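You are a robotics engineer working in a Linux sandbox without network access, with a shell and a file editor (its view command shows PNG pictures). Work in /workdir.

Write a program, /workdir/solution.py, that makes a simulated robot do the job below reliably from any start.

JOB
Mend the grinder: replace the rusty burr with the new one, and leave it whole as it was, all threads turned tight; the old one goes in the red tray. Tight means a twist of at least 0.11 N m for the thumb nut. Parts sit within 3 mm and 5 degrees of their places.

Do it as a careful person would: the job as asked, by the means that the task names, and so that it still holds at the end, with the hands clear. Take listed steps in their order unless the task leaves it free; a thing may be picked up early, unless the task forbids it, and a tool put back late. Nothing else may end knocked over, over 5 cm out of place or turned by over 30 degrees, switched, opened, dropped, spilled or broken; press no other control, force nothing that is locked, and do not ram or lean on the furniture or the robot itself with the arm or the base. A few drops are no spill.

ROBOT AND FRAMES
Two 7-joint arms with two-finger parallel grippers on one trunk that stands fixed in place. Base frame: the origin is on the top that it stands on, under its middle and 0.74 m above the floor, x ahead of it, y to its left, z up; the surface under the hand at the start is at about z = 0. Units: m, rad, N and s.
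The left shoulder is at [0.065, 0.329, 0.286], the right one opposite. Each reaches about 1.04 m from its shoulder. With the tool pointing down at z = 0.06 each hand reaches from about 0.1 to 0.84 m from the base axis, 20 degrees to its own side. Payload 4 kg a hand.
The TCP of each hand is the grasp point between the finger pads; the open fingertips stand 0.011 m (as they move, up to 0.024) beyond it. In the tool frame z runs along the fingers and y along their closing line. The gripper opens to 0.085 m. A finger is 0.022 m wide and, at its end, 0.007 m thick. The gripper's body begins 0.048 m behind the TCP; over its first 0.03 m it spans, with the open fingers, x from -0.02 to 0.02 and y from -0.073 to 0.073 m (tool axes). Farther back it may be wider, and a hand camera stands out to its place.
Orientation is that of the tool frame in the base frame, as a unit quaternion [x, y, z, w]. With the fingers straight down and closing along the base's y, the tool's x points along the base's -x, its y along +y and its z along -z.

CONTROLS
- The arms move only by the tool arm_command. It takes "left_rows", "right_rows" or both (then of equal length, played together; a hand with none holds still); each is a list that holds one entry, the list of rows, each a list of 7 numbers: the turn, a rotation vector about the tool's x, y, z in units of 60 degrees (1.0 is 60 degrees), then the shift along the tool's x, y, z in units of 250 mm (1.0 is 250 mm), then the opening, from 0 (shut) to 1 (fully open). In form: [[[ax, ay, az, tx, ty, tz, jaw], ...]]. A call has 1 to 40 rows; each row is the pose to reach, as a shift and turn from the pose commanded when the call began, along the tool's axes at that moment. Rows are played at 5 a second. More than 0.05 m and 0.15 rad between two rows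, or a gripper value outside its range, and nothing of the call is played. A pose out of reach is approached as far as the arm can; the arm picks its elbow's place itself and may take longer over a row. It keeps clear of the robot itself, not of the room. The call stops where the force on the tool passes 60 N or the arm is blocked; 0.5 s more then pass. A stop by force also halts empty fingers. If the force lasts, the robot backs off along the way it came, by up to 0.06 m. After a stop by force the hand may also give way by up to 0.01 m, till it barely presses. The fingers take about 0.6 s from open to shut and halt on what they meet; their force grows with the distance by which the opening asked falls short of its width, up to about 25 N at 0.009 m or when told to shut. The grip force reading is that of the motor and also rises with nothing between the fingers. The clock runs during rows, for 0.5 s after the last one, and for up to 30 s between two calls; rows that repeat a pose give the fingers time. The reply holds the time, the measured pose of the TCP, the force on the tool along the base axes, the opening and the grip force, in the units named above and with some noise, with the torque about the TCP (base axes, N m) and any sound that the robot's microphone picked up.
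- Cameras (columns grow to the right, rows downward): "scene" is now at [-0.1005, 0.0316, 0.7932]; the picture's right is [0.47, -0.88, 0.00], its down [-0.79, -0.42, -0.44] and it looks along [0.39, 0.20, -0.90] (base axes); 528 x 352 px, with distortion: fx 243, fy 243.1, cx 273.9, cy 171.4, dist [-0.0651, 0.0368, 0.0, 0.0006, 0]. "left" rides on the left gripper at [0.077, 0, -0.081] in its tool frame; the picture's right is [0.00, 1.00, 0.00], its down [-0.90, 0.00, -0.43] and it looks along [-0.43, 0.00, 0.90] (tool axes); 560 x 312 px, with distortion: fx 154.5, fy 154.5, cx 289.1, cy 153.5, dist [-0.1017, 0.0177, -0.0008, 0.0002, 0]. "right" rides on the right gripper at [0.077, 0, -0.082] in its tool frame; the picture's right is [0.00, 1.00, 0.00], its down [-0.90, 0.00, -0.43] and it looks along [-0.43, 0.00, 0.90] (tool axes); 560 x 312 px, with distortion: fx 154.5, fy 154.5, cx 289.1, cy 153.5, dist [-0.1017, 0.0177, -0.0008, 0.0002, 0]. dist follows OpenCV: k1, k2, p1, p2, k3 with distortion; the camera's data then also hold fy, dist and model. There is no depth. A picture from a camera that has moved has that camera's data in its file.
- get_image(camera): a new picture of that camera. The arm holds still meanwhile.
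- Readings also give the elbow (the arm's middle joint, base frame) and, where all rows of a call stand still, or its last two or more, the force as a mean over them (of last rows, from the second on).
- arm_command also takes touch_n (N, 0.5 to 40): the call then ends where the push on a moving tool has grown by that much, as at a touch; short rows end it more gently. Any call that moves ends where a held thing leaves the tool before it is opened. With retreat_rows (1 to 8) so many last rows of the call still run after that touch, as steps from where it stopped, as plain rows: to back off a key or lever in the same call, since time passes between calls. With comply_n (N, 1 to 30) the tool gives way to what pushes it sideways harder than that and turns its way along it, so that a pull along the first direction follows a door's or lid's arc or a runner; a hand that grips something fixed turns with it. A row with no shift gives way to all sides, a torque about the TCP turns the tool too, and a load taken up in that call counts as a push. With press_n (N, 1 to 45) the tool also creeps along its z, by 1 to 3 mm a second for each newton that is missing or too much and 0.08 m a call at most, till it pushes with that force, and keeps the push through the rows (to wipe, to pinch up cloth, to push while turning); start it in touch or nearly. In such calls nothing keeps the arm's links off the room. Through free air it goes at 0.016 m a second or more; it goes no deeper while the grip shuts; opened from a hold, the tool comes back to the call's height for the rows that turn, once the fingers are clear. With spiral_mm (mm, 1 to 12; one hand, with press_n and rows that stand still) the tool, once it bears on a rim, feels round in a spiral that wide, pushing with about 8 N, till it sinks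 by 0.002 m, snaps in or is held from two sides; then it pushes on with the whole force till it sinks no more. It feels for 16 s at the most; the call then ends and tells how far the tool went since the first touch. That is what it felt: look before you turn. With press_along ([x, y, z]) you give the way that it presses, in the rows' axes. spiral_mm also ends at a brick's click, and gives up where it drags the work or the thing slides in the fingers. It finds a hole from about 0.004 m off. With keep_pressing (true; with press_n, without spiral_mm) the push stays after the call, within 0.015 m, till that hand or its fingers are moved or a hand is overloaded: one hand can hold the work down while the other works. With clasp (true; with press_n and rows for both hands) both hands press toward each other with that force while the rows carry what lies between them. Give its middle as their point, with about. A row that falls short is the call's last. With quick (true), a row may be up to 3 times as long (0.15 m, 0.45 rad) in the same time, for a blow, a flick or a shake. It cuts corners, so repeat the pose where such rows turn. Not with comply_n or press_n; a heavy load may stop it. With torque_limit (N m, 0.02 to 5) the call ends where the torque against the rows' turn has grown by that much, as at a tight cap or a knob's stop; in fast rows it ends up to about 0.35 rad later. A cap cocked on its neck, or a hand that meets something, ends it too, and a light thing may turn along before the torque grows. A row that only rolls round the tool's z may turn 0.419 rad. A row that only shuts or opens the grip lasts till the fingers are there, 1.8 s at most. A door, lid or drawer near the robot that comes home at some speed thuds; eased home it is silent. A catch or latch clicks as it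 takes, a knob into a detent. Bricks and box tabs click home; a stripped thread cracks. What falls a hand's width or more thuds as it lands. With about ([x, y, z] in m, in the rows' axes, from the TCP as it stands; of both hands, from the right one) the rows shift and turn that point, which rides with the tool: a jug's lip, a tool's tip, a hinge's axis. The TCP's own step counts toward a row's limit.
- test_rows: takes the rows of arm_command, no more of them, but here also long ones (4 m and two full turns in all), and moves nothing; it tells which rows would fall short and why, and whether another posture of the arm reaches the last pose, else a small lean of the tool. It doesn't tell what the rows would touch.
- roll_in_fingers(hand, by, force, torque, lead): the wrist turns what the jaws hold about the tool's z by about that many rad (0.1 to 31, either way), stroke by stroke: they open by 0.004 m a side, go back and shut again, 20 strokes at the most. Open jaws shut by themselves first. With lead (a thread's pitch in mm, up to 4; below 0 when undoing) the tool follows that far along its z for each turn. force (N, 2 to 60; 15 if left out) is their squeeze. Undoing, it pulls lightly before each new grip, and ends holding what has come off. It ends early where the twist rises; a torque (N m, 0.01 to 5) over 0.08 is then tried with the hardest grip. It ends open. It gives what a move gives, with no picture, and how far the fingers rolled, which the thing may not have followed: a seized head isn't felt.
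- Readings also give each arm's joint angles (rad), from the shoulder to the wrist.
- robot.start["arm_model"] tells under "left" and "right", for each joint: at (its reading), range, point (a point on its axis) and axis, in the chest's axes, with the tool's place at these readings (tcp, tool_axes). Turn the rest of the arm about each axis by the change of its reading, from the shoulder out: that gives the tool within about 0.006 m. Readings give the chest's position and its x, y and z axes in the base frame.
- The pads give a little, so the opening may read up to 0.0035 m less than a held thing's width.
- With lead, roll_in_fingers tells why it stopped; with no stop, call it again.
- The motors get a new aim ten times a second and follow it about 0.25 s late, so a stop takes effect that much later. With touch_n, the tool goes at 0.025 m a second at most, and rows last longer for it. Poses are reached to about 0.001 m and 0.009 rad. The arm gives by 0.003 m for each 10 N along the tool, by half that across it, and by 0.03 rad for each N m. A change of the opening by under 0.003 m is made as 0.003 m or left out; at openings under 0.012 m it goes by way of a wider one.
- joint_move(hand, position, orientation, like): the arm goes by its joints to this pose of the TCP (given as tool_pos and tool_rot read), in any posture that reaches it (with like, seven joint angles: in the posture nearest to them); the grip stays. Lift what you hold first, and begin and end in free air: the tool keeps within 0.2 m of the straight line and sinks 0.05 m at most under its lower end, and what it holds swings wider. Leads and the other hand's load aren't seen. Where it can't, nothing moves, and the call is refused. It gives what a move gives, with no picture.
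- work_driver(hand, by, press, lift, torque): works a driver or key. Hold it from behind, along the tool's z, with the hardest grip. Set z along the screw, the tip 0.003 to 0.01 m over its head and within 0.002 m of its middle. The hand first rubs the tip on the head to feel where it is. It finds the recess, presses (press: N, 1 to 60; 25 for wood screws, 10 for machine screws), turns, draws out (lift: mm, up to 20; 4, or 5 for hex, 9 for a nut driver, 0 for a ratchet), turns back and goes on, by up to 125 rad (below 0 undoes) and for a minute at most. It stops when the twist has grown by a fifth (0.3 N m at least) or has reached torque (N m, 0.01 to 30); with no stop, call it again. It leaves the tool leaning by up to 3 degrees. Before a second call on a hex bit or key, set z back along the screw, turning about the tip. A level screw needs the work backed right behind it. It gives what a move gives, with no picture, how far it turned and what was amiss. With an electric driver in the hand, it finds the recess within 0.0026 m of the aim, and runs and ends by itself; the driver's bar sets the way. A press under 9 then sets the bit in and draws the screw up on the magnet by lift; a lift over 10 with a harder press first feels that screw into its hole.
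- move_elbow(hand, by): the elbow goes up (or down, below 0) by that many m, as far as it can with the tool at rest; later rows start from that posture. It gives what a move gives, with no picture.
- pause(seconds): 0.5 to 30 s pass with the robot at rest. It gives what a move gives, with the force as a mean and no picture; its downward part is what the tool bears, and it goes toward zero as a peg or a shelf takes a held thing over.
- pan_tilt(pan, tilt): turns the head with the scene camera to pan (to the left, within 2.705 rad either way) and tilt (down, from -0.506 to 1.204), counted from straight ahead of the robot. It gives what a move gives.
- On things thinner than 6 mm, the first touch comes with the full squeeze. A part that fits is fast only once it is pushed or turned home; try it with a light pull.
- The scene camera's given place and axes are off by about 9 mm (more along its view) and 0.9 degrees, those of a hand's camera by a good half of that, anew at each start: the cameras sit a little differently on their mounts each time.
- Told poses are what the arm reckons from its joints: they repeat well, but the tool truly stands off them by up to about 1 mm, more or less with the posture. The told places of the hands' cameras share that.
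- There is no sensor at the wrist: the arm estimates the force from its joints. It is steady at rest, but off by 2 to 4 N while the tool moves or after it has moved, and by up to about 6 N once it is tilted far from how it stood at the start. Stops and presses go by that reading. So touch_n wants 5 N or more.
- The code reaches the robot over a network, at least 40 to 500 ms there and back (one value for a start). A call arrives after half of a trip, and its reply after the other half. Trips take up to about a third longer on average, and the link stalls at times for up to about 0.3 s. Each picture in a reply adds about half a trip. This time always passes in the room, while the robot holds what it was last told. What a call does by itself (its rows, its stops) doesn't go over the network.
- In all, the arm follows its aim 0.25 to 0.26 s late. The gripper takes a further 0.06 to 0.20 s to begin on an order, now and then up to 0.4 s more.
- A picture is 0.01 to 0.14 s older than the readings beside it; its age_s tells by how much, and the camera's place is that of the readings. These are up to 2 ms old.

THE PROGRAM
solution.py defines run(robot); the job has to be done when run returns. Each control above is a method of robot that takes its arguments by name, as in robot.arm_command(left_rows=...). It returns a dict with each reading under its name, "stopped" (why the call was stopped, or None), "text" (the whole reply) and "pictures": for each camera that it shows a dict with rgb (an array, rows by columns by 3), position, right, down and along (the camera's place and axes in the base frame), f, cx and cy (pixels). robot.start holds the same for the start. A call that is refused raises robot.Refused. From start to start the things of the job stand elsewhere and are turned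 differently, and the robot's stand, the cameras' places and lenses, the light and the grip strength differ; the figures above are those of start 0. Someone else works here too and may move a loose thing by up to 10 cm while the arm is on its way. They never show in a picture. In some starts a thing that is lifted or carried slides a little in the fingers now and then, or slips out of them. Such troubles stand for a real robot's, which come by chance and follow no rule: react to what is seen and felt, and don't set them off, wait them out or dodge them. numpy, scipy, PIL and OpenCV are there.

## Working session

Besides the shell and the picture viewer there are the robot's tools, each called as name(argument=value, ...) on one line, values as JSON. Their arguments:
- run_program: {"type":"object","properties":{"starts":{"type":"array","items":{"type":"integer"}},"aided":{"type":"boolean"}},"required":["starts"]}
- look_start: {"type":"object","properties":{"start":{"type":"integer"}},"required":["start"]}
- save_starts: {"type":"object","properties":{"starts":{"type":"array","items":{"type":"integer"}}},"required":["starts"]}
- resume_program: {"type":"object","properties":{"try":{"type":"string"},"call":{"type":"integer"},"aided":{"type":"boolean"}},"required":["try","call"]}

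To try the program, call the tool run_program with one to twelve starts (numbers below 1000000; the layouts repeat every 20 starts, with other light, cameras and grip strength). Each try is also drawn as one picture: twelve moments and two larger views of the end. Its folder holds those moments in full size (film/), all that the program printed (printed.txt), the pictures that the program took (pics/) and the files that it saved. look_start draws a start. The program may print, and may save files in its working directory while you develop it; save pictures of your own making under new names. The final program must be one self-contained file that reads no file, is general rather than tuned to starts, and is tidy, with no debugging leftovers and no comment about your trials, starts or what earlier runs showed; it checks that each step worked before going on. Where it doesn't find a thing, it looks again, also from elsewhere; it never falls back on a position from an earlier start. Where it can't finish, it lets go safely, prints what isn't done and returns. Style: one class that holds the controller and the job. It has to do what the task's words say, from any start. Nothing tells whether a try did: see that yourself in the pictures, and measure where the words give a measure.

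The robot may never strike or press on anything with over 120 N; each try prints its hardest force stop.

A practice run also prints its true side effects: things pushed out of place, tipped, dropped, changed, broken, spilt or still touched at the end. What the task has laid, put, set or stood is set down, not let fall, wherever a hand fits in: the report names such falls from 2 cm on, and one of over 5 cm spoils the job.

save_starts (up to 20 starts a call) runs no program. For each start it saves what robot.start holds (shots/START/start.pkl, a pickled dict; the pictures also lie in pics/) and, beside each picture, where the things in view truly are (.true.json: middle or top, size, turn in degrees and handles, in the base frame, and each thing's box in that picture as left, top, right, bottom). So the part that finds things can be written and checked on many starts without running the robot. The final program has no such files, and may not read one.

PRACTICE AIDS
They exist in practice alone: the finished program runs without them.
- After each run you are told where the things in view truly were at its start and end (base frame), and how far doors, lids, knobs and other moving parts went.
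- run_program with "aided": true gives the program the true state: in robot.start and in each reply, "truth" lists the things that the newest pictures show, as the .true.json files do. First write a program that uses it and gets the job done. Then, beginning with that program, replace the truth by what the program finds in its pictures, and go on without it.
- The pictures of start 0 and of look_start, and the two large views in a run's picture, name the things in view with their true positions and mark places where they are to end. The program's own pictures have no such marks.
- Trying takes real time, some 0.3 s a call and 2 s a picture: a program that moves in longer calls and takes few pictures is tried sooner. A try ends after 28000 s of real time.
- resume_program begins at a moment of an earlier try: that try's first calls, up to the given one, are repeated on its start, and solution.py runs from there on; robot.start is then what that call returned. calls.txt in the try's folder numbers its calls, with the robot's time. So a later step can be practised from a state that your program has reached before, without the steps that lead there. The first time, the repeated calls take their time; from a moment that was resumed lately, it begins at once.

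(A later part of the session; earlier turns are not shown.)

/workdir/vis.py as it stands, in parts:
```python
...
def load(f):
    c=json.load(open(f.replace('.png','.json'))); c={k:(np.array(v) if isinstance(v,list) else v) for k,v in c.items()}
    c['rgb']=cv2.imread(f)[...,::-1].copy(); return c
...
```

```bash
cd /workdir && cat tab.txt && cat col.py && cat mk.sh mont.py crop.py pl.py fb.py && cat e10.py
```

```text
0 L [0.3786, 0.391, 0.3517] R [0.3727, 0.0501, 0.2911] [0.487, 1.119] [0.0, -0.0001, 0.2857]
    coffee grinder [0.252, 0.264, 0.079] [0.132, 0.132, 0.159] -124.0 [0.0, 0.159]
    grounds drawer [0.235, 0.276, 0.031] [0.09, 0.121, 0.033] -124.0 [0.014, 0.047]
    new burr [0.223, -0.188, 0.022] [0.041, 0.041, 0.036] 2.0 [0.004, 0.04]
    mill hopper [0.252, 0.264, 0.097] [0.09, 0.09, 0.045] -124.0 [0.074, 0.119]
    hopper cover [0.252, 0.264, 0.125] [0.091, 0.091, 0.023] -124.0 [0.113, 0.136]
    mill crank [0.228, 0.229, 0.153] [0.109, 0.026, 0.034] -124.0 [0.136, 0.17]
    thumb nut [0.252, 0.264, 0.157] [0.027, 0.027, 0.019] -124.0 [0.148, 0.167]
    mill leaflet [0.526, 0.274, 0.133] [0.42, 0.193, 0.265] -71.0 [0.0, 0.265]
    red tray [0.259, 0.473, 0.013] [0.13, 0.13, 0.025] -109.0 [0.0, 0.025]
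    spares tray [0.223, -0.188, 0.006] [0.13, 0.13, 0.012] -88.0 [0.0, 0.012]
1 L [0.3043, 0.2212, 0.4094] R [0.3669, -0.0817, 0.3777] [0.276, 1.052] [0.0, 0.0001, 0.2859]
    coffee grinder [0.555, 0.092, 0.079] [0.132, 0.132, 0.159] -160.0 [0.0, 0.159]
    grounds drawer [0.548, 0.111, 0.031] [0.09, 0.121, 0.033] -160.0 [0.014, 0.047]
    new burr [0.225, 0.065, 0.022] [0.041, 0.041, 0.036] -58.0 [0.004, 0.04]
    mill hopper [0.555, 0.092, 0.097] [0.09, 0.09, 0.045] -160.0 [0.074, 0.119]
    hopper cover [0.555, 0.092, 0.125] [0.091, 0.091, 0.023] -160.0 [0.113, 0.136]
    mill crank [0.515, 0.077, 0.153] [0.109, 0.026, 0.034] -160.0 [0.136, 0.17]
    thumb nut [0.555, 0.092, 0.157] [0.027, 0.027, 0.019] -160.0 [0.148, 0.167]
    mill leaflet [0.565, -0.266, 0.133] [0.42, 0.193, 0.265] -162.0 [0.0, 0.265]
    spares tray [0.225, 0.065, 0.006] [0.13, 0.13, 0.012] -148.0 [0.0, 0.012]
2 L [0.4296, 0.1627, 0.3562] R [0.4858, -0.2437, 0.3243] [0.038, 1.126] [-0.0, 0.0002, 0.2858]
    coffee grinder [0.249, -0.029, 0.079] [0.132, 0.132, 0.159] -113.0 [0.0, 0.159]
    grounds drawer [0.23, -0.021, 0.031] [0.09, 0.121, 0.033] -113.0 [0.014, 0.047]
    new burr [0.325, -0.266, 0.022] [0.041, 0.041, 0.036] -6.0 [0.004, 0.04]
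    mill hopper [0.249, -0.029, 0.097] [0.09, 0.09, 0.045] -113.0 [0.074, 0.119]
    hopper cover [0.249, -0.029, 0.125] [0.091, 0.091, 0.023] -113.0 [0.113, 0.136]
    mill crank [0.232, -0.068, 0.153] [0.109, 0.026, 0.034] -113.0 [0.136, 0.17]
    thumb nut [0.249, -0.029, 0.157] [0.027, 0.027, 0.019] -113.0 [0.148, 0.167]
    mill leaflet [0.581, 0.087, 0.133] [0.42, 0.193, 0.265] -91.0 [0.0, 0.265]
    spares tray [0.325, -0.266, 0.006] [0.13, 0.13, 0.012] -96.0 [0.0, 0.012]
    red tray [0.33, 0.306, 0.013] [0.13, 0.13, 0.025] -112.0 [0.0, 0.025]
3 L [0.4178, 0.1914, 0.3525] R [0.3506, -0.1364, 0.3812] [-0.002, 1.044] [-0.0, -0.0, 0.2856]
    coffee grinder [0.439, 0.01, 0.079] [0.132, 0.132, 0.159] 39.0 [0.0, 0.159]
    new burr [0.755, -0.105, 0.022] [0.041, 0.041, 0.036] 116.0 [0.004, 0.04]
    mill hopper [0.439, 0.01, 0.097] [0.09, 0.09, 0.045] 39.0 [0.074, 0.119]
    hopper cover [0.439, 0.01, 0.125] [0.091, 0.091, 0.023] 39.0 [0.113, 0.136]
    mill crank [0.472, 0.037, 0.153] [0.109, 0.026, 0.034] 39.0 [0.136, 0.17]
    thumb nut [0.439, 0.01, 0.157] [0.027, 0.027, 0.019] 39.0 [0.148, 0.167]
    mill leaflet [0.471, 0.292, 0.133] [0.42, 0.193, 0.265] -11.0 [0.0, 0.265]
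    red tray [0.15, 0.006, 0.013] [0.13, 0.13, 0.025] -17.0 [0.0, 0.025]
4 L [0.459, 0.0279, 0.3721] R [0.4116, -0.4732, 0.3562] [-0.075, 1.114] [0.0002, -0.0002, 0.2858]
    coffee grinder [0.168, -0.088, 0.079] [0.132, 0.132, 0.159] -104.0 [0.0, 0.159]
    grounds drawer [0.148, -0.083, 0.031] [0.09, 0.121, 0.033] -104.0 [0.014, 0.047]
    new burr [0.31, -0.364, 0.022] [0.041, 0.041, 0.036] 31.0 [0.004, 0.04]
    mill hopper [0.168, -0.088, 0.097] [0.09, 0.09, 0.045] -104.0 [0.074, 0.119]
    hopper cover [0.168, -0.088, 0.125] [0.091, 0.091, 0.023] -104.0 [0.113, 0.136]
    mill crank [0.158, -0.129, 0.153] [0.109, 0.026, 0.034] -104.0 [0.136, 0.17]
    thumb nut [0.168, -0.088, 0.157] [0.027, 0.027, 0.019] -104.0 [0.148, 0.167]
    mill leaflet [0.614, -0.063, 0.133] [0.42, 0.193, 0.265] -106.0 [0.0, 0.265]
    spares tray [0.31, -0.364, 0.006] [0.13, 0.13, 0.012] -59.0 [0.0, 0.012]
5 L [0.4327, 0.1572, 0.3374] R [0.4252, -0.175, 0.3116] [0.148, 1.185] [0.0002, -0.0001, 0.2857]
    coffee grinder [0.216, -0.001, 0.079] [0.132, 0.132, 0.159] -63.0 [0.0, 0.159]
    grounds drawer [0.198, -0.01, 0.031] [0.09, 0.121, 0.033] -63.0 [0.014, 0.047]
    new burr [0.245, -0.29, 0.022] [0.041, 0.041, 0.036] 32.0 [0.004, 0.04]
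    mill hopper [0.216, -0.001, 0.097] [0.09, 0.09, 0.045] -63.0 [0.074, 0.119]
    hopper cover [0.216, -0.001, 0.125] [0.091, 0.091, 0.023] -63.0 [0.113, 0.136]
    mill crank [0.235, -0.039, 0.153] [0.109, 0.026, 0.034] -63.0 [0.136, 0.17]
    thumb nut [0.216, -0.001, 0.157] [0.027, 0.027, 0.019] -63.0 [0.148, 0.167]
    mill leaflet [0.567, -0.054, 0.133] [0.42, 0.193, 0.265] -102.0 [0.0, 0.265]
    spares tray [0.245, -0.29, 0.006] [0.13, 0.13, 0.012] -58.0 [0.0, 0.012]
    red tray [0.281, 0.295, 0.013] [0.13, 0.13, 0.025] -66.0 [0.0, 0.025]
6 L [0.4361, 0.4507, 0.3247] R [0.4587, -0.0355, 0.3618] [0.457, 1.049] [0.0001, 0.0003, 0.2859]
    coffee grinder [0.46, 0.224, 0.079] [0.132, 0.132, 0.159] 176.0 [0.0, 0.159]
    grounds drawer [0.462, 0.244, 0.031] [0.09, 0.121, 0.033] 176.0 [0.014, 0.047]
    new burr [0.15, 0.093, 0.022] [0.041, 0.041, 0.036] -120.0 [0.004, 0.04]
    mill hopper [0.46, 0.224, 0.097] [0.09, 0.09, 0.045] 176.0 [0.074, 0.119]
    hopper cover [0.46, 0.224, 0.125] [0.091, 0.091, 0.023] 176.0 [0.113, 0.136]
    mill crank [0.418, 0.227, 0.153] [0.109, 0.026, 0.034] 176.0 [0.136, 0.17]
    thumb nut [0.46, 0.224, 0.157] [0.027, 0.027, 0.019] 176.0 [0.148, 0.167]
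    mill leaflet [0.412, -0.19, 0.133] [0.42, 0.193, 0.265] 160.0 [0.0, 0.265]
7 L [0.306, 0.2186, 0.4126] R [0.373, -0.0485, 0.4182] [0.098, 0.995] [-0.0001, 0.0003, 0.2858]
    coffee grinder [0.565, 0.106, 0.079] [0.132, 0.132, 0.159] 152.0 [0.0, 0.159]
    new burr [0.199, 0.071, 0.022] [0.041, 0.041, 0.036] -86.0 [0.004, 0.04]
    mill hopper [0.565, 0.106, 0.097] [0.09, 0.09, 0.045] 152.0 [0.074, 0.119]
    hopper cover [0.565, 0.106, 0.125] [0.091, 0.091, 0.023] 152.0 [0.113, 0.136]
    mill crank [0.527, 0.126, 0.153] [0.109, 0.026, 0.034] 152.0 [0.136, 0.17]
    thumb nut [0.565, 0.106, 0.157] [0.027, 0.027, 0.019] 152.0 [0.148, 0.167]
    mill leaflet [0.533, -0.199, 0.133] [0.42, 0.193, 0.265] 170.0 [0.0, 0.265]
    spares tray [0.199, 0.071, 0.006] [0.13, 0.13, 0.012] -176.0 [0.0, 0.012]
8 L [0.4542, 0.0709, 0.3655] R [0.4586, -0.2919, 0.3158] [0.248, 0.918] [0.0001, -0.0001, 0.2859]
    coffee grinder [0.373, -0.087, 0.079] [0.132, 0.132, 0.159] -144.0 [0.0, 0.159]
    grounds drawer [0.361, -0.07, 0.031] [0.09, 0.121, 0.033] -144.0 [0.014, 0.047]
    new burr [0.247, -0.315, 0.022] [0.041, 0.041, 0.036] 36.0 [0.004, 0.04]
    mill hopper [0.373, -0.087, 0.097] [0.09, 0.09, 0.045] -144.0 [0.074, 0.119]
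    hopper cover [0.373, -0.087, 0.125] [0.091, 0.091, 0.023] -144.0 [0.113, 0.136]
    mill crank [0.339, -0.112, 0.153] [0.109, 0.026, 0.034] -144.0 [0.136, 0.17]
    thumb nut [0.373, -0.087, 0.157] [0.027, 0.027, 0.019] -144.0 [0.148, 0.167]
    mill leaflet [0.624, 0.019, 0.133] [0.42, 0.193, 0.265] -102.0 [0.0, 0.265]
    spares tray [0.247, -0.315, 0.006] [0.13, 0.13, 0.012] -54.0 [0.0, 0.012]
    red tray [0.344, 0.286, 0.013] [0.13, 0.13, 0.025] -112.0 [0.0, 0.025]
9 L [0.3801, 0.2585, 0.3416] R [0.3718, -0.0592, 0.3957] [0.265, 1.007] [-0.0, 0.0, 0.2858]
    coffee grinder [0.517, 0.111, 0.079] [0.132, 0.132, 0.159] -173.0 [0.0, 0.159]
    grounds drawer [0.515, 0.131, 0.031] [0.09, 0.121, 0.033] -173.0 [0.014, 0.047]
    new burr [0.214, 0.047, 0.022] [0.041, 0.041, 0.036] -120.0 [0.004, 0.04]
    mill hopper [0.517, 0.111, 0.097] [0.09, 0.09, 0.045] -173.0 [0.074, 0.119]
    hopper cover [0.517, 0.111, 0.125] [0.091, 0.091, 0.023] -173.0 [0.113, 0.136]
    mill crank [0.475, 0.106, 0.153] [0.109, 0.026, 0.034] -173.0 [0.136, 0.17]
    thumb nut [0.517, 0.111, 0.157] [0.027, 0.027, 0.019] -173.0 [0.148, 0.167]
    mill leaflet [0.583, -0.195, 0.133] [0.42, 0.193, 0.265] -175.0 [0.0, 0.265]
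    spares tray [0.214, 0.047, 0.006] [0.13, 0.13, 0.012] 150.0 [0.0, 0.012]
10 L [0.5381, 0.0759, 0.3218] R [0.3726, -0.2691, 0.3878] [0.086, 0.855] [-0.0001, -0.0, 0.2858]
    coffee grinder [0.348, -0.088, 0.079] [0.132, 0.132, 0.159] -114.0 [0.0, 0.159]
    grounds drawer [0.329, -0.08, 0.031] [0.09, 0.121, 0.033] -114.0 [0.014, 0.047]
    new burr [0.309, -0.305, 0.022] [0.041, 0.041, 0.036] 23.0 [0.004, 0.04]
    mill hopper [0.348, -0.088, 0.097] [0.09, 0.09, 0.045] -114.0 [0.074, 0.119]
    hopper cover [0.348, -0.088, 0.125] [0.091, 0.091, 0.023] -114.0 [0.113, 0.136]
    mill crank [0.331, -0.127, 0.153] [0.109, 0.026, 0.034] -114.0 [0.136, 0.17]
    thumb nut [0.348, -0.088, 0.157] [0.027, 0.027, 0.019] -114.0 [0.148, 0.167]
    mill leaflet [0.608, -0.021, 0.133] [0.42, 0.193, 0.265] -82.0 [0.0, 0.265]
    spares tray [0.309, -0.305, 0.006] [0.13, 0.13, 0.012] -67.0 [0.0, 0.012]
    red tray [0.326, 0.28, 0.013] [0.13, 0.13, 0.025] -78.0 [0.0, 0.025]
11 L [0.4577, 0.048, 0.3872] R [0.4504, -0.3041, 0.3367] [-0.314, 1.201] [0.0, -0.0001, 0.2858]
    coffee grinder [0.161, -0.037, 0.079] [0.132, 0.132, 0.159] -64.0 [0.0, 0.159]
    grounds drawer [0.143, -0.046, 0.031] [0.09, 0.121, 0.033] -64.0 [0.014, 0.047]
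    new burr [0.259, -0.334, 0.022] [0.041, 0.041, 0.036] 4.0 [0.004, 0.04]
    mill hopper [0.161, -0.037, 0.097] [0.09, 0.09, 0.045] -64.0 [0.074, 0.119]
    hopper cover [0.161, -0.037, 0.125] [0.091, 0.091, 0.023] -64.0 [0.113, 0.136]
    mill crank [0.18, -0.075, 0.153] [0.109, 0.026, 0.034] -64.0 [0.136, 0.17]
    thumb nut [0.161, -0.037, 0.157] [0.027, 0.027, 0.019] -64.0 [0.148, 0.167]
    mill leaflet [0.604, -0.079, 0.133] [0.42, 0.193, 0.265] -102.0 [0.0, 0.265]
    spares tray [0.259, -0.334, 0.006] [0.13, 0.13, 0.012] -86.0 [0.0, 0.012]
12 L [0.3677, 0.0812, 0.3788] R [0.309, -0.2148, 0.4059] [-0.241, 1.082] [-0.0, -0.0001, 0.2858]
    coffee grinder [0.372, -0.058, 0.079] [0.132, 0.132, 0.159] -101.0 [0.0, 0.159]
    grounds drawer [0.352, -0.054, 0.031] [0.09, 0.121, 0.033] -101.0 [0.014, 0.047]
    new burr [0.279, -0.377, 0.022] [0.041, 0.041, 0.036] -28.0 [0.004, 0.04]
    mill hopper [0.372, -0.058, 0.097] [0.09, 0.09, 0.045] -101.0 [0.074, 0.119]
    hopper cover [0.372, -0.058, 0.125] [0.091, 0.091, 0.023] -101.0 [0.113, 0.136]
    mill crank [0.364, -0.1, 0.153] [0.109, 0.026, 0.034] -101.0 [0.136, 0.17]
    thumb nut [0.372, -0.058, 0.157] [0.027, 0.027, 0.019] -101.0 [0.148, 0.167]
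    mill leaflet [0.588, -0.181, 0.133] [0.42, 0.193, 0.265] -85.0 [0.0, 0.265]
    red tray [0.228, 0.24, 0.013] [0.13, 0.13, 0.025] -80.0 [0.0, 0.025]
    spares tray [0.279, -0.377, 0.006] [0.13, 0.13, 0.012] -118.0 [0.0, 0.012]
13 L [0.3567, 0.1201, 0.3802] R [0.4021, -0.2234, 0.3647] [0.351, 1.201] [0.0, 0.0001, 0.2857]
    coffee grinder [0.252, -0.04, 0.079] [0.132, 0.132, 0.159] -57.0 [0.0, 0.159]
    grounds drawer [0.235, -0.051, 0.031] [0.09, 0.121, 0.033] -57.0 [0.014, 0.047]
    new burr [0.279, -0.286, 0.022] [0.041, 0.041, 0.036] 23.0 [0.004, 0.04]
    mill hopper [0.252, -0.04, 0.097] [0.09, 0.09, 0.045] -57.0 [0.074, 0.119]
    hopper cover [0.252, -0.04, 0.125] [0.091, 0.091, 0.023] -57.0 [0.113, 0.136]
    mill crank [0.275, -0.076, 0.153] [0.109, 0.026, 0.034] -57.0 [0.136, 0.17]
    thumb nut [0.252, -0.04, 0.157] [0.027, 0.027, 0.019] -57.0 [0.148, 0.167]
    mill leaflet [0.5, 0.185, 0.133] [0.42, 0.193, 0.265] -94.0 [0.0, 0.265]
    spares tray [0.279, -0.286, 0.006] [0.13, 0.13, 0.012] -67.0 [0.0, 0.012]
    red tray [0.289, 0.302, 0.013] [0.13, 0.13, 0.025] -110.0 [0.0, 0.025]
14 L [0.4138, 0.5203, 0.4018] R [0.4592, 0.0224, 0.3697] [0.211, 1.182] [0.0, 0.0, 0.2859]
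    coffee grinder [0.088, 0.143, 0.079] [0.132, 0.132, 0.159] -101.0 [0.0, 0.159]
    grounds drawer [0.068, 0.147, 0.031] [0.09, 0.121, 0.033] -101.0 [0.014, 0.047]
    new burr [0.276, -0.219, 0.022] [0.041, 0.041, 0.036] 10.0 [0.004, 0.04]
    mill hopper [0.088, 0.143, 0.097] [0.09, 0.09, 0.045] -101.0 [0.074, 0.119]
    hopper cover [0.088, 0.143, 0.125] [0.091, 0.091, 0.023] -101.0 [0.113, 0.136]
    mill crank [0.079, 0.101, 0.153] [0.109, 0.026, 0.034] -101.0 [0.136, 0.17]
    thumb nut [0.088, 0.143, 0.157] [0.027, 0.027, 0.019] -101.0 [0.148, 0.167]
    mill leaflet [0.537, -0.002, 0.133] [0.42, 0.193, 0.265] -73.0 [0.0, 0.265]
    red tray [0.308, 0.339, 0.013] [0.13, 0.13, 0.025] -123.0 [0.0, 0.025]
15 L [0.3667, 0.0845, 0.4201] R [0.4004, -0.2263, 0.3921] [-0.129, 1.176] [-0.0001, -0.0, 0.2859]
    coffee grinder [0.192, -0.001, 0.079] [0.132, 0.132, 0.159] -138.0 [0.0, 0.159]
    grounds drawer [0.178, 0.014, 0.031] [0.09, 0.121, 0.033] -138.0 [0.014, 0.047]
    new burr [0.24, -0.407, 0.022] [0.041, 0.041, 0.036] 0.0 [0.004, 0.04]
    mill hopper [0.192, -0.001, 0.097] [0.09, 0.09, 0.045] -138.0 [0.074, 0.119]
    hopper cover [0.192, -0.001, 0.125] [0.091, 0.091, 0.023] -138.0 [0.113, 0.136]
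    mill crank [0.16, -0.03, 0.153] [0.109, 0.026, 0.034] -138.0 [0.136, 0.17]
    thumb nut [0.192, -0.001, 0.157] [0.027, 0.027, 0.019] -138.0 [0.148, 0.167]
    mill leaflet [0.47, -0.219, 0.133] [0.42, 0.193, 0.265] -98.0 [0.0, 0.265]
16 L [0.4063, 0.4189, 0.3877] R [0.3751, 0.0283, 0.2911] [0.522, 0.983] [-0.0, 0.0001, 0.2858]
    coffee grinder [0.266, 0.324, 0.079] [0.132, 0.132, 0.159] -143.0 [0.0, 0.159]
    grounds drawer [0.254, 0.341, 0.031] [0.09, 0.121, 0.033] -143.0 [0.014, 0.047]
    new burr [0.292, 0.023, 0.022] [0.041, 0.041, 0.036] -17.0 [0.004, 0.04]
    mill hopper [0.266, 0.324, 0.097] [0.09, 0.09, 0.045] -143.0 [0.074, 0.119]
    hopper cover [0.266, 0.324, 0.125] [0.091, 0.091, 0.023] -143.0 [0.113, 0.136]
    mill crank [0.232, 0.299, 0.153] [0.109, 0.026, 0.034] -143.0 [0.136, 0.17]
    thumb nut [0.266, 0.324, 0.157] [0.027, 0.027, 0.019] -143.0 [0.148, 0.167]
    spares tray [0.292, 0.023, 0.006] [0.13, 0.13, 0.012] -107.0 [0.0, 0.012]
    mill leaflet [0.575, 0.207, 0.133] [0.42, 0.193, 0.265] -93.0 [0.0, 0.265]
17 L [0.3628, 0.1011, 0.3849] R [0.3349, -0.1709, 0.4096] [0.068, 1.04] [0.0001, 0.0, 0.2859]
    coffee grinder [0.48, 0.006, 0.079] [0.132, 0.132, 0.159] -32.0 [0.0, 0.159]
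    grounds drawer [0.469, -0.012, 0.031] [0.09, 0.121, 0.033] -32.0 [0.014, 0.047]
    new burr [0.692, -0.103, 0.022] [0.041, 0.041, 0.036] 103.0 [0.004, 0.04]
    mill hopper [0.48, 0.006, 0.097] [0.09, 0.09, 0.045] -32.0 [0.074, 0.119]
    hopper cover [0.48, 0.006, 0.125] [0.091, 0.091, 0.023] -32.0 [0.113, 0.136]
    mill crank [0.516, -0.017, 0.153] [0.109, 0.026, 0.034] -32.0 [0.136, 0.17]
    thumb nut [0.48, 0.006, 0.157] [0.027, 0.027, 0.019] -32.0 [0.148, 0.167]
    mill leaflet [0.523, 0.264, 0.133] [0.42, 0.193, 0.265] 0.0 [0.0, 0.265]
18 L [0.3618, 0.1027, 0.3792] R [0.377, -0.264, 0.3617] [-0.044, 1.07] [-0.0002, 0.0001, 0.2859]
    coffee grinder [0.367, -0.07, 0.079] [0.132, 0.132, 0.159] -144.0 [0.0, 0.159]
    grounds drawer [0.355, -0.053, 0.031] [0.09, 0.121, 0.033] -144.0 [0.014, 0.047]
    new burr [0.272, -0.293, 0.022] [0.041, 0.041, 0.036] 7.0 [0.004, 0.04]
    mill hopper [0.367, -0.07, 0.097] [0.09, 0.09, 0.045] -144.0 [0.074, 0.119]
    hopper cover [0.367, -0.069, 0.125] [0.091, 0.091, 0.023] -144.0 [0.113, 0.136]
    mill crank [0.332, -0.094, 0.153] [0.109, 0.026, 0.034] -144.0 [0.136, 0.17]
    thumb nut [0.367, -0.07, 0.157] [0.027, 0.027, 0.019] -144.0 [0.148, 0.167]
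    spares tray [0.272, -0.293, 0.006] [0.13, 0.13, 0.012] -83.0 [0.0, 0.012]
    mill leaflet [0.652, -0.025, 0.133] [0.42, 0.193, 0.265] -85.0 [0.0, 0.265]
    red tray [0.228, 0.299, 0.013] [0.13, 0.13, 0.025] -123.0 [0.0, 0.025]
19 L [0.4186, 0.3472, 0.315] R [0.375, -0.0322, 0.3512] [0.175, 1.028] [0.0, 0.0, 0.2857]
    coffee grinder [0.445, 0.155, 0.079] [0.132, 0.132, 0.159] -149.0 [0.0, 0.159]
    grounds drawer [0.435, 0.172, 0.031] [0.09, 0.121, 0.033] -149.0 [0.014, 0.047]
    new burr [0.145, -0.006, 0.022] [0.041, 0.041, 0.036] -105.0 [0.004, 0.04]
    mill hopper [0.445, 0.155, 0.097] [0.09, 0.09, 0.045] -149.0 [0.074, 0.119]
    hopper cover [0.445, 0.155, 0.125] [0.091, 0.091, 0.023] -149.0 [0.113, 0.136]
    mill crank [0.409, 0.133, 0.153] [0.109, 0.026, 0.034] -149.0 [0.136, 0.17]
    thumb nut [0.445, 0.155, 0.157] [0.027, 0.027, 0.019] -149.0 [0.148, 0.167]
    mill leaflet [0.516, -0.272, 0.133] [0.42, 0.193, 0.265] -169.0 [0.0, 0.265]
    spares tray [0.145, -0.006, 0.006] [0.13, 0.13, 0.012] 165.0 [0.0, 0.012]
import pickle,json,numpy as np,cv2
def proj(c,P):
    R=np.array([c['right'],c['down'],c['along']]); q=(np.asarray(P,float)-c['position'])@R.T
    x,y=q[...,0]/q[...,2],q[...,1]/q[...,2]; r=x*x+y*y; k1,k2,p1,p2,k3=c['dist']; s=1+r*(k1+r*(k2+r*k3))
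    return np.stack([c['cx']+c['f']*(x*s+2*p1*x*y+p2*(r+2*x*x)),c['cy']+c['fy']*(y*s+p1*(r+2*y*y)+2*p2*x*y)],-1)
def truth(s):
    T={}
    for cam in ('scene','left','right'):
        d=json.load(open(f'shots/{s}/pics/000_{cam}.true.json'))
        for t in (d if isinstance(d,list) else d['things']): T[t['name']]=t
    return T
if __name__=='__main__':
  print(open('shots/0/pics/000_scene.true.json').read()[:700])
  for s in range(20):
    st=pickle.load(open(f'shots/{s}/start.pkl','rb')); T=truth(s)
    print(s,{k:T[k]['centre'][:2] for k in ('red tray','new burr') if k in T})
    for cam in ('scene','left','right'):
        c=st['pictures'][cam]; im=c['rgb']
        def at(P):
            u=proj(c,P).round().astype(int); u=u[(u[:,0]>=0)&(u[:,0]<im.shape[1])&(u[:,1]>=0)&(u[:,1]<im.shape[0])]
            return np.median(im[u[:,1],u[:,0]],0).astype(int) if len(u) else None
        a=np.linspace(0,6.28,40); C=np.c_[np.cos(a),np.sin(a),0*a]
        g=np.array(T['coffee grinder']['centre'])*[1,1,0]
        o=['mat',at(g+0.17*C),'wood',at(g+0.06*C+[0,0,0.062]),'cov',at(g+0.03*C+[0,0,0.122]),'nut',at(g+0.004*C+[0,0,0.167])]
        if 'red tray' in T: o+=['red',at(np.array(T['red tray']['centre'])+0.035*C)]
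        o+=['blue',at(np.array(T['new burr']['centre'])*[1,1,0.2]+0.045*C)]
        print('   ',cam[0],*o)
#!/bin/bash
cat /workdir/lib.py /workdir/kin.py /workdir/$1 > /workdir/solution.py
import sys,cv2,numpy as np
# mont.py out cols scale rot files...
out,cols,sc,rot=sys.argv[1],int(sys.argv[2]),float(sys.argv[3]),int(sys.argv[4])
ims=[]
for f in sys.argv[5:]:
    im=cv2.imread(f)
    if rot: im=im[::-1,::-1].copy()
    im=cv2.resize(im,None,fx=sc,fy=sc,interpolation=cv2.INTER_CUBIC)
    cv2.putText(im,'/'.join(f.split('/')[-3:]).replace('/pics','').replace('.png',''),(4,14),0,0.45,(0,255,255),1)
    ims.append(im)
H=max(i.shape[0] for i in ims);W=max(i.shape[1] for i in ims)
rows=-(-len(ims)//cols)
M=np.zeros((rows*H,cols*W,3),np.uint8)
for k,i in enumerate(ims): M[(k//cols)*H:(k//cols)*H+i.shape[0],(k%cols)*W:(k%cols)*W+i.shape[1]]=i
cv2.imwrite(out,M)
import sys,cv2,numpy as np
# crop.py out cols scale  file:cx:cy:w:h ...  (rotated 180)
out,cols,sc=sys.argv[1],int(sys.argv[2]),float(sys.argv[3])
ims=[]
for a in sys.argv[4:]:
    f,*r=a.split(':'); cx,cy,w,h=map(int,r) if r else (289,170,240,200)
    im=cv2.imread(f); im=cv2.copyMakeBorder(im,300,300,300,300,cv2.BORDER_CONSTANT)
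    im=im[300+cy-h//2:300+cy+h//2,300+cx-w//2:300+cx+w//2][::-1,::-1]
    im=(255*(im/255.)**0.7).astype(np.uint8)
    im=cv2.resize(im,None,fx=sc,fy=sc,interpolation=cv2.INTER_CUBIC)
    cv2.putText(im,f.split('/')[-1],(4,14),0,0.5,(0,255,255),1)
    ims.append(im)
H=max(i.shape[0] for i in ims);W=max(i.shape[1] for i in ims)
M=np.zeros((-(-len(ims)//cols)*H,cols*W,3),np.uint8)
for k,i in enumerate(ims): M[(k//cols)*H:(k//cols)*H+i.shape[0],(k%cols)*W:(k%cols)*W+i.shape[1]]=i
cv2.imwrite(out,M)
import sys,re
for l in open(sys.argv[1]):
    l=l.rstrip()
    if l.startswith(('right_','chest','head')): continue
    l=re.sub(r'\s+',' ',l).replace('stopped in row','row').replace('(right hand): the ','').replace('coffee ','')
    l=re.sub(r"; the commanded pose[^\]]*",'',l)
    print(l[:int(sys.argv[2]) if len(sys.argv)>2 else 200])
from vis import *
import sys,os
# crops of a world point from all pictures of runs, nearest first
P=np.array(eval(sys.argv[1])); L=[]
for run in sys.argv[2:]:
    for f in glob.glob(f'runs/{run}/pics/*t.png'):
        v=make_view(load(f)); u,w=project(v,P)
        if 20<u<540 and 15<w<290: L.append((np.linalg.norm(v.eye-P)+0.5*np.linalg.norm((v.eye-P)[:2]),f,int(u),int(w)))
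L.sort(); os.system('python3 crop.py pics/m1.png 6 3.5 '+' '.join(f'{f}:{u}:{w}:80:80' for _,f,u,w in L[:12]))

def run(robot):
    b = Base(robot)
    h='right'
    T={t['name']:t for t in robot.start['truth']}
    g = np.array(T['coffee grinder']['centre'])*[1,1,0]; gy=math.radians(T['coffee grinder']['yaw'])
    var = 0 if abs(g[0]-0.249)<0.002 else (1 if abs(g[0]-0.348)<0.002 else 2)
    Z=lambda z: np.array([0,0,z])
    U=lambda y: np.array([math.cos(y),math.sin(y),0])
    A=Arm(robot.start,'right'); L=Arm(robot.start,'left')
    def jm(p,R): b.jm(h,p,R,like=[float(x) for x in A.ik(p,R)])
    def truth(*names):
        r=robot.get_image(camera=h); o=None
        for t in r['truth']:
            if any(n in t['name'] for n in names):
                print('   T',t['name'],t['centre'],t['yaw'],t['tilt'],t['foot_top_z']); o=t
        return o
    q=np.array(robot.start['left_joint angles']); q[[1,3,4,5]]=[0,0.6,0,1.2]
    p,R,_,_=L.fk(q); b.jm('left',p,R,like=[float(x) for x in q])
    az=math.atan2(g[1]+0.329,g[0]-0.065); Y=lambda j: az-math.pi+j
    b.move(h,g+Z(0.34),down(0),0.04/0.085)
    jm(g+Z(0.32),down(0)); truth()
    b.roll(h,Y(2.1)+(0 if Y(2.1)>-math.pi else 0),0.04/0.085)
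    for j,kind in ((2.1,'top'),(2.1,'axis'),(0.0,'axis'),(0,'top'),(0,'tilt'),(-2.1,'top'),(-2.1,'tilt'),(-2.1,'axis')):
        y=Y(j)
        if kind=='top': b.move(h,g+0.077*U(y)+Z(0.215),down(y))
        if kind=='axis': b.move(h,g+Z(0.23),down(y))
        if kind=='tilt': b.move(h,g+0.027*U(y)+Z(0.22),tilt(y,-math.radians(30)))
        truth()
    def fine(p,R=None,**kw):
        R0=b.cmd[h][1]; b.sync(h); b.cmd[h]=(b.cmd[h][0],R0)
        return b.move(h,p,R,**kw)
    jm(g+Z(0.21),down(Y(-2.3)))
    b.move(h,g+Z(0.19)); fine(g+Z(0.175))
    b.roll(h,-0.55,0.038/0.085)
    b.grip(h,0)
    for k in range(4):
        b.roll(h,0.05,0,pre=0); b.call(h,'pause',seconds=0.5)
    b.roll(h,5.6,0,pre=0,dz=0.0009); truth('nut','grinder')
    print('retighten')
    b.roll(h,-4.9,0,pre=0,dz=-0.0009,torque_limit=(0.1,0.15,0.2)[var]); truth('nut','grinder')
    if not b.last['stopped']:
      for k in range(9):
        b.roll(h,-0.12,0,pre=0,torque_limit=0.3); s=b.last['stopped']; b.call(h,'pause',seconds=0.5)
        if s: break
      truth('nut','grinder','crank')
    b.grip(h,0.038); b.move(h,g+Z(0.2)); jm(g+Z(0.2),down(Y(-2.3))); b.move(h,g+Z(0.19)); fine(g+Z(0.175)); b.roll(h,-0.55,0.038/0.085)
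    for k in range(9):
        b.grip(h,0)
        b.roll(h,5.8,0,pre=0,dz=0.0009)
        if k>=5:
            b.rel(h,Z(0.0025)); truth('nut','grinder')
            if b.err[2]>-0.0012: break
            b.rel(h,Z(-0.0025))
        b.roll(h,-5.8,0.038/0.085)
    b.rel(h,Z(0.04)); truth('nut','grinder','crank')
    y=Y(2.0); sn=g+[0.0,0.17,0]
    b.move(h,sn+Z(0.22),down(y)); jm(sn+Z(0.2),down(y)); b.move(h,sn+Z(0.034)); b.move(h,sn+Z(0.022),touch_n=5); b.grip(h,0.04); b.rel(h,Z(0.07)); truth('nut')
    b.move(h,sn+0.077*U(y)+Z(0.10)); truth('nut'); b.rel(h,Z(0.12))
    u=U(gy); R=down(gy)
    b.move(h,g+0.077*u+Z(0.215),R); truth('crank')
    b.move(h,g+Z(0.215)); b.move(h,g+Z(0.18)); fine(g+Z(0.162)); b.grip(h,0); b.rel(h,Z(0.016),step=0.008); b.rel(h,Z(0.04))
    sk=g+[0.13,0.15,0] if var!=1 else g+[-0.12,0.2,0]
    Rk=down(Y(3.0)-2*math.pi*0) ; yk=Y(2.2); Rk=down(yk)
    sk=g+[-0.03,0.33,0] if False else sk
    if var!=1: yk=-math.pi/2*0+Y(2.2); 
    sk=g+[0.15,-0.06,0] if var!=1 else g+[-0.13,0.1,0]
    Rk=R; yk=gy
    b.move(h,sk+Z(0.22),Rk); b.move(h,sk+Z(0.05)); b.move(h,sk+Z(0.02),touch_n=5); truth('crank'); b.grip(h,0.04); b.rel(h,Z(0.07))
    b.move(h,sk+0.077*U(yk)+Z(0.11)); t=truth('crank')
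    ky=math.radians(t['yaw']); c=np.array(t['centre'])*[1,1,0]-0.0425*U(ky)
    b.move(h,c+Z(0.07),down(ky)); b.move(h,c+Z(0.045)); fine(c+Z(0.0262)); b.grip(h,0); b.move(h,c+Z(0.215),step=0.03)
    b.move(h,g+0.077*u+Z(0.215),R); truth('crank')
    R=down(gy+math.radians((0,2,4)[var]))
    off=np.array([0.001,0.001,0])
    b.move(h,g+off+Z(0.205),R); b.move(h,g+off+Z(0.192)); fine(g+off+Z(0.159),touch_n=6)
    for k in range(3):
        if b.pose(h)[0][2]<0.164: break
        r=b.path(h,[(None,None,None)]*2,press_n=8,spiral_mm=3,show=False) if False else None
        b.last=robot.arm_command(right_rows=[[[0,0,0,0,0,0,0]]*2],press_n=8,spiral_mm=3); b.sync(h); b.show(h,'spiral'); print(b.last['stopped'],[l for l in b.last['text'].split('\n') if 'spiral' in l or 'touch' in l])
        truth('crank','grinder')
    b.grip(h,0.04); b.move(h,b.cmd[h][0]*[1,1,0]+Z(0.22)); truth('crank','grinder')
    b.move(h,sn+0.077*U(y)+Z(0.22),down(y)); b.move(h,sn+0.077*U(y)+Z(0.10)); t=truth('nut'); c=np.array(t['centre'])*[1,1,0]
    b.move(h,c+Z(0.07)); b.move(h,c+Z(0.045)); fine(c+Z(0.027)); b.grip(h,0); b.move(h,c+Z(0.215),step=0.03)
    jm(g+Z(0.215),down(Y(2.3))); b.roll(h,0.55,0,pre=0)
    off=np.array([(0,0.001,0.002)[var],0,0])
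    b.move(h,g+off+Z(0.195)); fine(g+off+Z(0.172),touch_n=6); truth('nut','crank')
    if b.pose(h)[0][2]>0.1835:
        b.last=robot.arm_command(right_rows=[[[0,0,0,0,0,0,0]]*2],press_n=8,spiral_mm=3); b.sync(h); b.show(h,'spiral'); truth('nut')
    for k in range(9):
        b.grip(h,0)
        try: b.roll(h,-5.8,0,pre=0,dz=-0.0009,torque_limit=(0.12,0.18,0.25)[var])
        except Exception as e: print(e)
        s=b.last['stopped']
        truth('nut','crank','grinder')
        if s:
            print(s); b.call(h,'pause',seconds=0.5); 
            if k>=4: break
        b.grip(h,0.038)
        b.roll(h,(2.3-b.j7(h))*1.2,0.038/0.085,pre=0)
    b.grip(h,0.038); b.roll(h,(0-b.j7(h))*1.2,0.038/0.085,pre=0)
    b.call(h,'roll_in_fingers',hand=h,by=1.0,torque=0.16,lead=1.0,force=25); print(b.last['text'][-500:]); truth('nut','crank','grinder')
    b.rel(h,Z(0.08))
```

```bash
cd /workdir && python3 mont.py pics/m1.png 4 0.9 0 $(for s in $(seq 0 19); do echo shots/$s/pics/000_scene.png; done) && python3 mont.py pics/m2.png 3 1.2 1 $(ls runs/016_start22/pics/*right.png | head -9); python3 -c "
import pickle
s=pickle.load(open('shots/0/start.pkl','rb'))
for k,v in s.items():
    if k=='pictures':
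        for c,p in v.items(): print(c,{a:(b if a!='rgb' else b.shape) for a,b in p.items()})
    else: print(k,str(v)[:1500])
"
```

```text
stopped None
text time: 0.0
left_tool_pos: [0.3786, 0.391, 0.3517]
left_tool_rot: [-0.001, 1.0, -0.001, 0.001]
left_ft_force: [0.0, 0.0, 0.0]
left_ft_torque: [0.0, 0.0, 0.0]
left_finger_gap: 0.0852
left_finger_force: 0.0
left_joint angles: [1.738, -0.576, 1.255, 1.71, 0.543, 1.62, 2.632]
left_elbow: [0.1071, 0.549, 0.6422]
right_tool_pos: [0.3727, 0.0501, 0.2911]
right_tool_rot: [-0.001, 1.0, -0.001, 0.0]
right_ft_force: [0.0, 0.0, 0.0]
right_ft_torque: [0.0, 0.0, 0.0]
right_finger_gap: 0.0852
right_finger_force: 0.0
right_joint angles: [0.911, 0.454, 0.051, 1.321, -0.023, 1.368, 2.283]
right_elbow: [0.1769, -0.187, 0.664]
chest position: [0.0, -0.0001, 0.2857]
chest axes: [[1.0, 0.0, 0.0], [0.0, 1.0, 0.0], [0.0, 0.0, 1.0]]
head pan, tilt: [0.487, 1.119]
time 0.0
left_tool_pos [0.3786, 0.391, 0.3517]
left_tool_rot [-0.001, 1.0, -0.001, 0.001]
left_ft_force [0.0, 0.0, 0.0]
left_ft_torque [0.0, 0.0, 0.0]
left_finger_gap 0.0852
left_finger_force 0.0
left_joint angles [1.738, -0.576, 1.255, 1.71, 0.543, 1.62, 2.632]
left_elbow [0.1071, 0.549, 0.6422]
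right_tool_pos [0.3727, 0.0501, 0.2911]
right_tool_rot [-0.001, 1.0, -0.001, 0.0]
right_ft_force [0.0, 0.0, 0.0]
right_ft_torque [0.0, 0.0, 0.0]
right_finger_gap 0.0852
right_finger_force 0.0
right_joint angles [0.911, 0.454, 0.051, 1.321, -0.023, 1.368, 2.283]
right_elbow [0.1769, -0.187, 0.664]
chest position [0.0, -0.0001, 0.2857]
chest axes [[1.0, 0.0, 0.0], [0.0, 1.0, 0.0], [0.0, 0.0, 1.0]]
head pan, tilt [0.487, 1.119]
scene {'position': array([-0.1005,  0.0316,  0.7932]), 'right': array([ 0.4685, -0.8834,  0.    ]), 'down': array([-0.7948, -0.4215, -0.4365]), 'along': array([ 0.3856,  0.2045, -0.8997]), 'f': 243.0, 'cx': 273.9, 'cy': 171.4, 'fy': 243.1, 'dist': array([-0.0651,  0.0368,  0.    ,  0.0006,  0.    ]), 'model': 'radial', 'age_s': 0.081, 'rgb': (352, 528, 3)}
right {'position': array([0.2958, 0.0503, 0.3724]), 'right': array([-7.e-04,  1.e+00, -1.e-04]), 'down': array([9.031e-01, 6.000e-04, 4.293e-01]), 'along': array([ 4.293e-01,  2.000e-04, -9.031e-01]), 'f': 154.5, 'cx': 289.1, 'cy': 153.5, 'fy': 154.5, 'dist': array([-0.1017,  0.0177, -0.0008,  0.0002,  0.    ]), 'model': 'radial', 'age_s': 0.089, 'rgb': (312, 560, 3)}
left {'position': array([0.3013, 0.3912, 0.4341]), 'right': array([-0.e+00,  1.e+00, -4.e-04]), 'down': array([9.024e-01, 1.000e-04, 4.308e-01]), 'along': array([ 4.308e-01, -4.000e-04, -9.024e-01]), 'f': 154.5, 'cx': 289.1, 'cy': 153.5, 'fy': 154.5, 'dist': array([-0.1017,  0.0177, -0.0008,  0.0002,  0.    ]), 'model': 'radial', 'age_s': 0.109, 'rgb': (312, 560, 3)}
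arm_model {'left': {'at': [1.73765, -0.57544, 1.25507, 1.7106, 0.54367, 1.61932, 2.63178], 'range': [[-3.05433, 3.05433], [-2.19911, 2.19911], [-3.05433, 3.05433], [0.03491, 2.53073], [-3.05433, 3.05433], [-2.04204, 2.04204], [-3.05433, 3.05433]], 'point': [[0.06, 0.33, -0.1283], [0.0653, 0.3291, 0.0], [0.0906, 0.4409, 0.1765], [0.1068, 0.5491, 0.3564], [0.2859, 0.4433, 0.3702], [0.3783, 0.3917, 0.3755], [0.3784, 0.3913, 0.208]], 'axis': [[0.0, 0.0, -1.0], [0.9861, -0.166, 0.0], [0.0903, 0.5366, 0.839], [0.4386, 0.7349, -0.5172], [0.8728, -0.4855, 0.0504], [0.4861, 0.8739, -0.0007], [0.0014, -0.0016, -1.0]], 'slides': [False, False, False, False, False, False, False], 'tcp': [0.3786, 0.391, 0.066], 'tool_axes': [[-1.0, -0.0022, -0.0014], [-0.0022, 1.0, -0.0016], [0.0014, -0.0016, -1.0]]}, 'right': {'at': [0.91124, 0.45309, 0.05027, 1.32104, -0.02182, 1.36886, 2.28254], 'range': [[-3.05433, 3.05433], [-2.19911, 2.19911], [-3.05433, 3.05433], [0.03491, 2.53073], [-3.05433, 3.05433], [-2.04204, 2.04204], [-3.05433, 3.05433]], 'point': [[0.06, -0.33, -0.1283], [0.0642, -0.3333, 0.0], [0.1257, -0.2644, 0.1892], [0.1773, -0.1875, 0.3782], [0.3054, -0.0285, 0.3361], [0.3729, 0.0504, 0.3147], [0.3727, 0.0503, 0.1473]], 'axis': [[0.0, 0.0, 1.0], [-0.7902, 0.6128, 0.0], [-0.2683, -0.346, -0.8991], [-0.7616, 0.6477, -0.022], [-0.638, -0.7432, 0.2014], [-0.7589, 0.6512, -0.0006], [0.0001, 0.001, 1.0]], 'slides': [False, False, False, False, False, False, False], 'tcp': [0.3727, 0.0502, 0.0052], 't
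```

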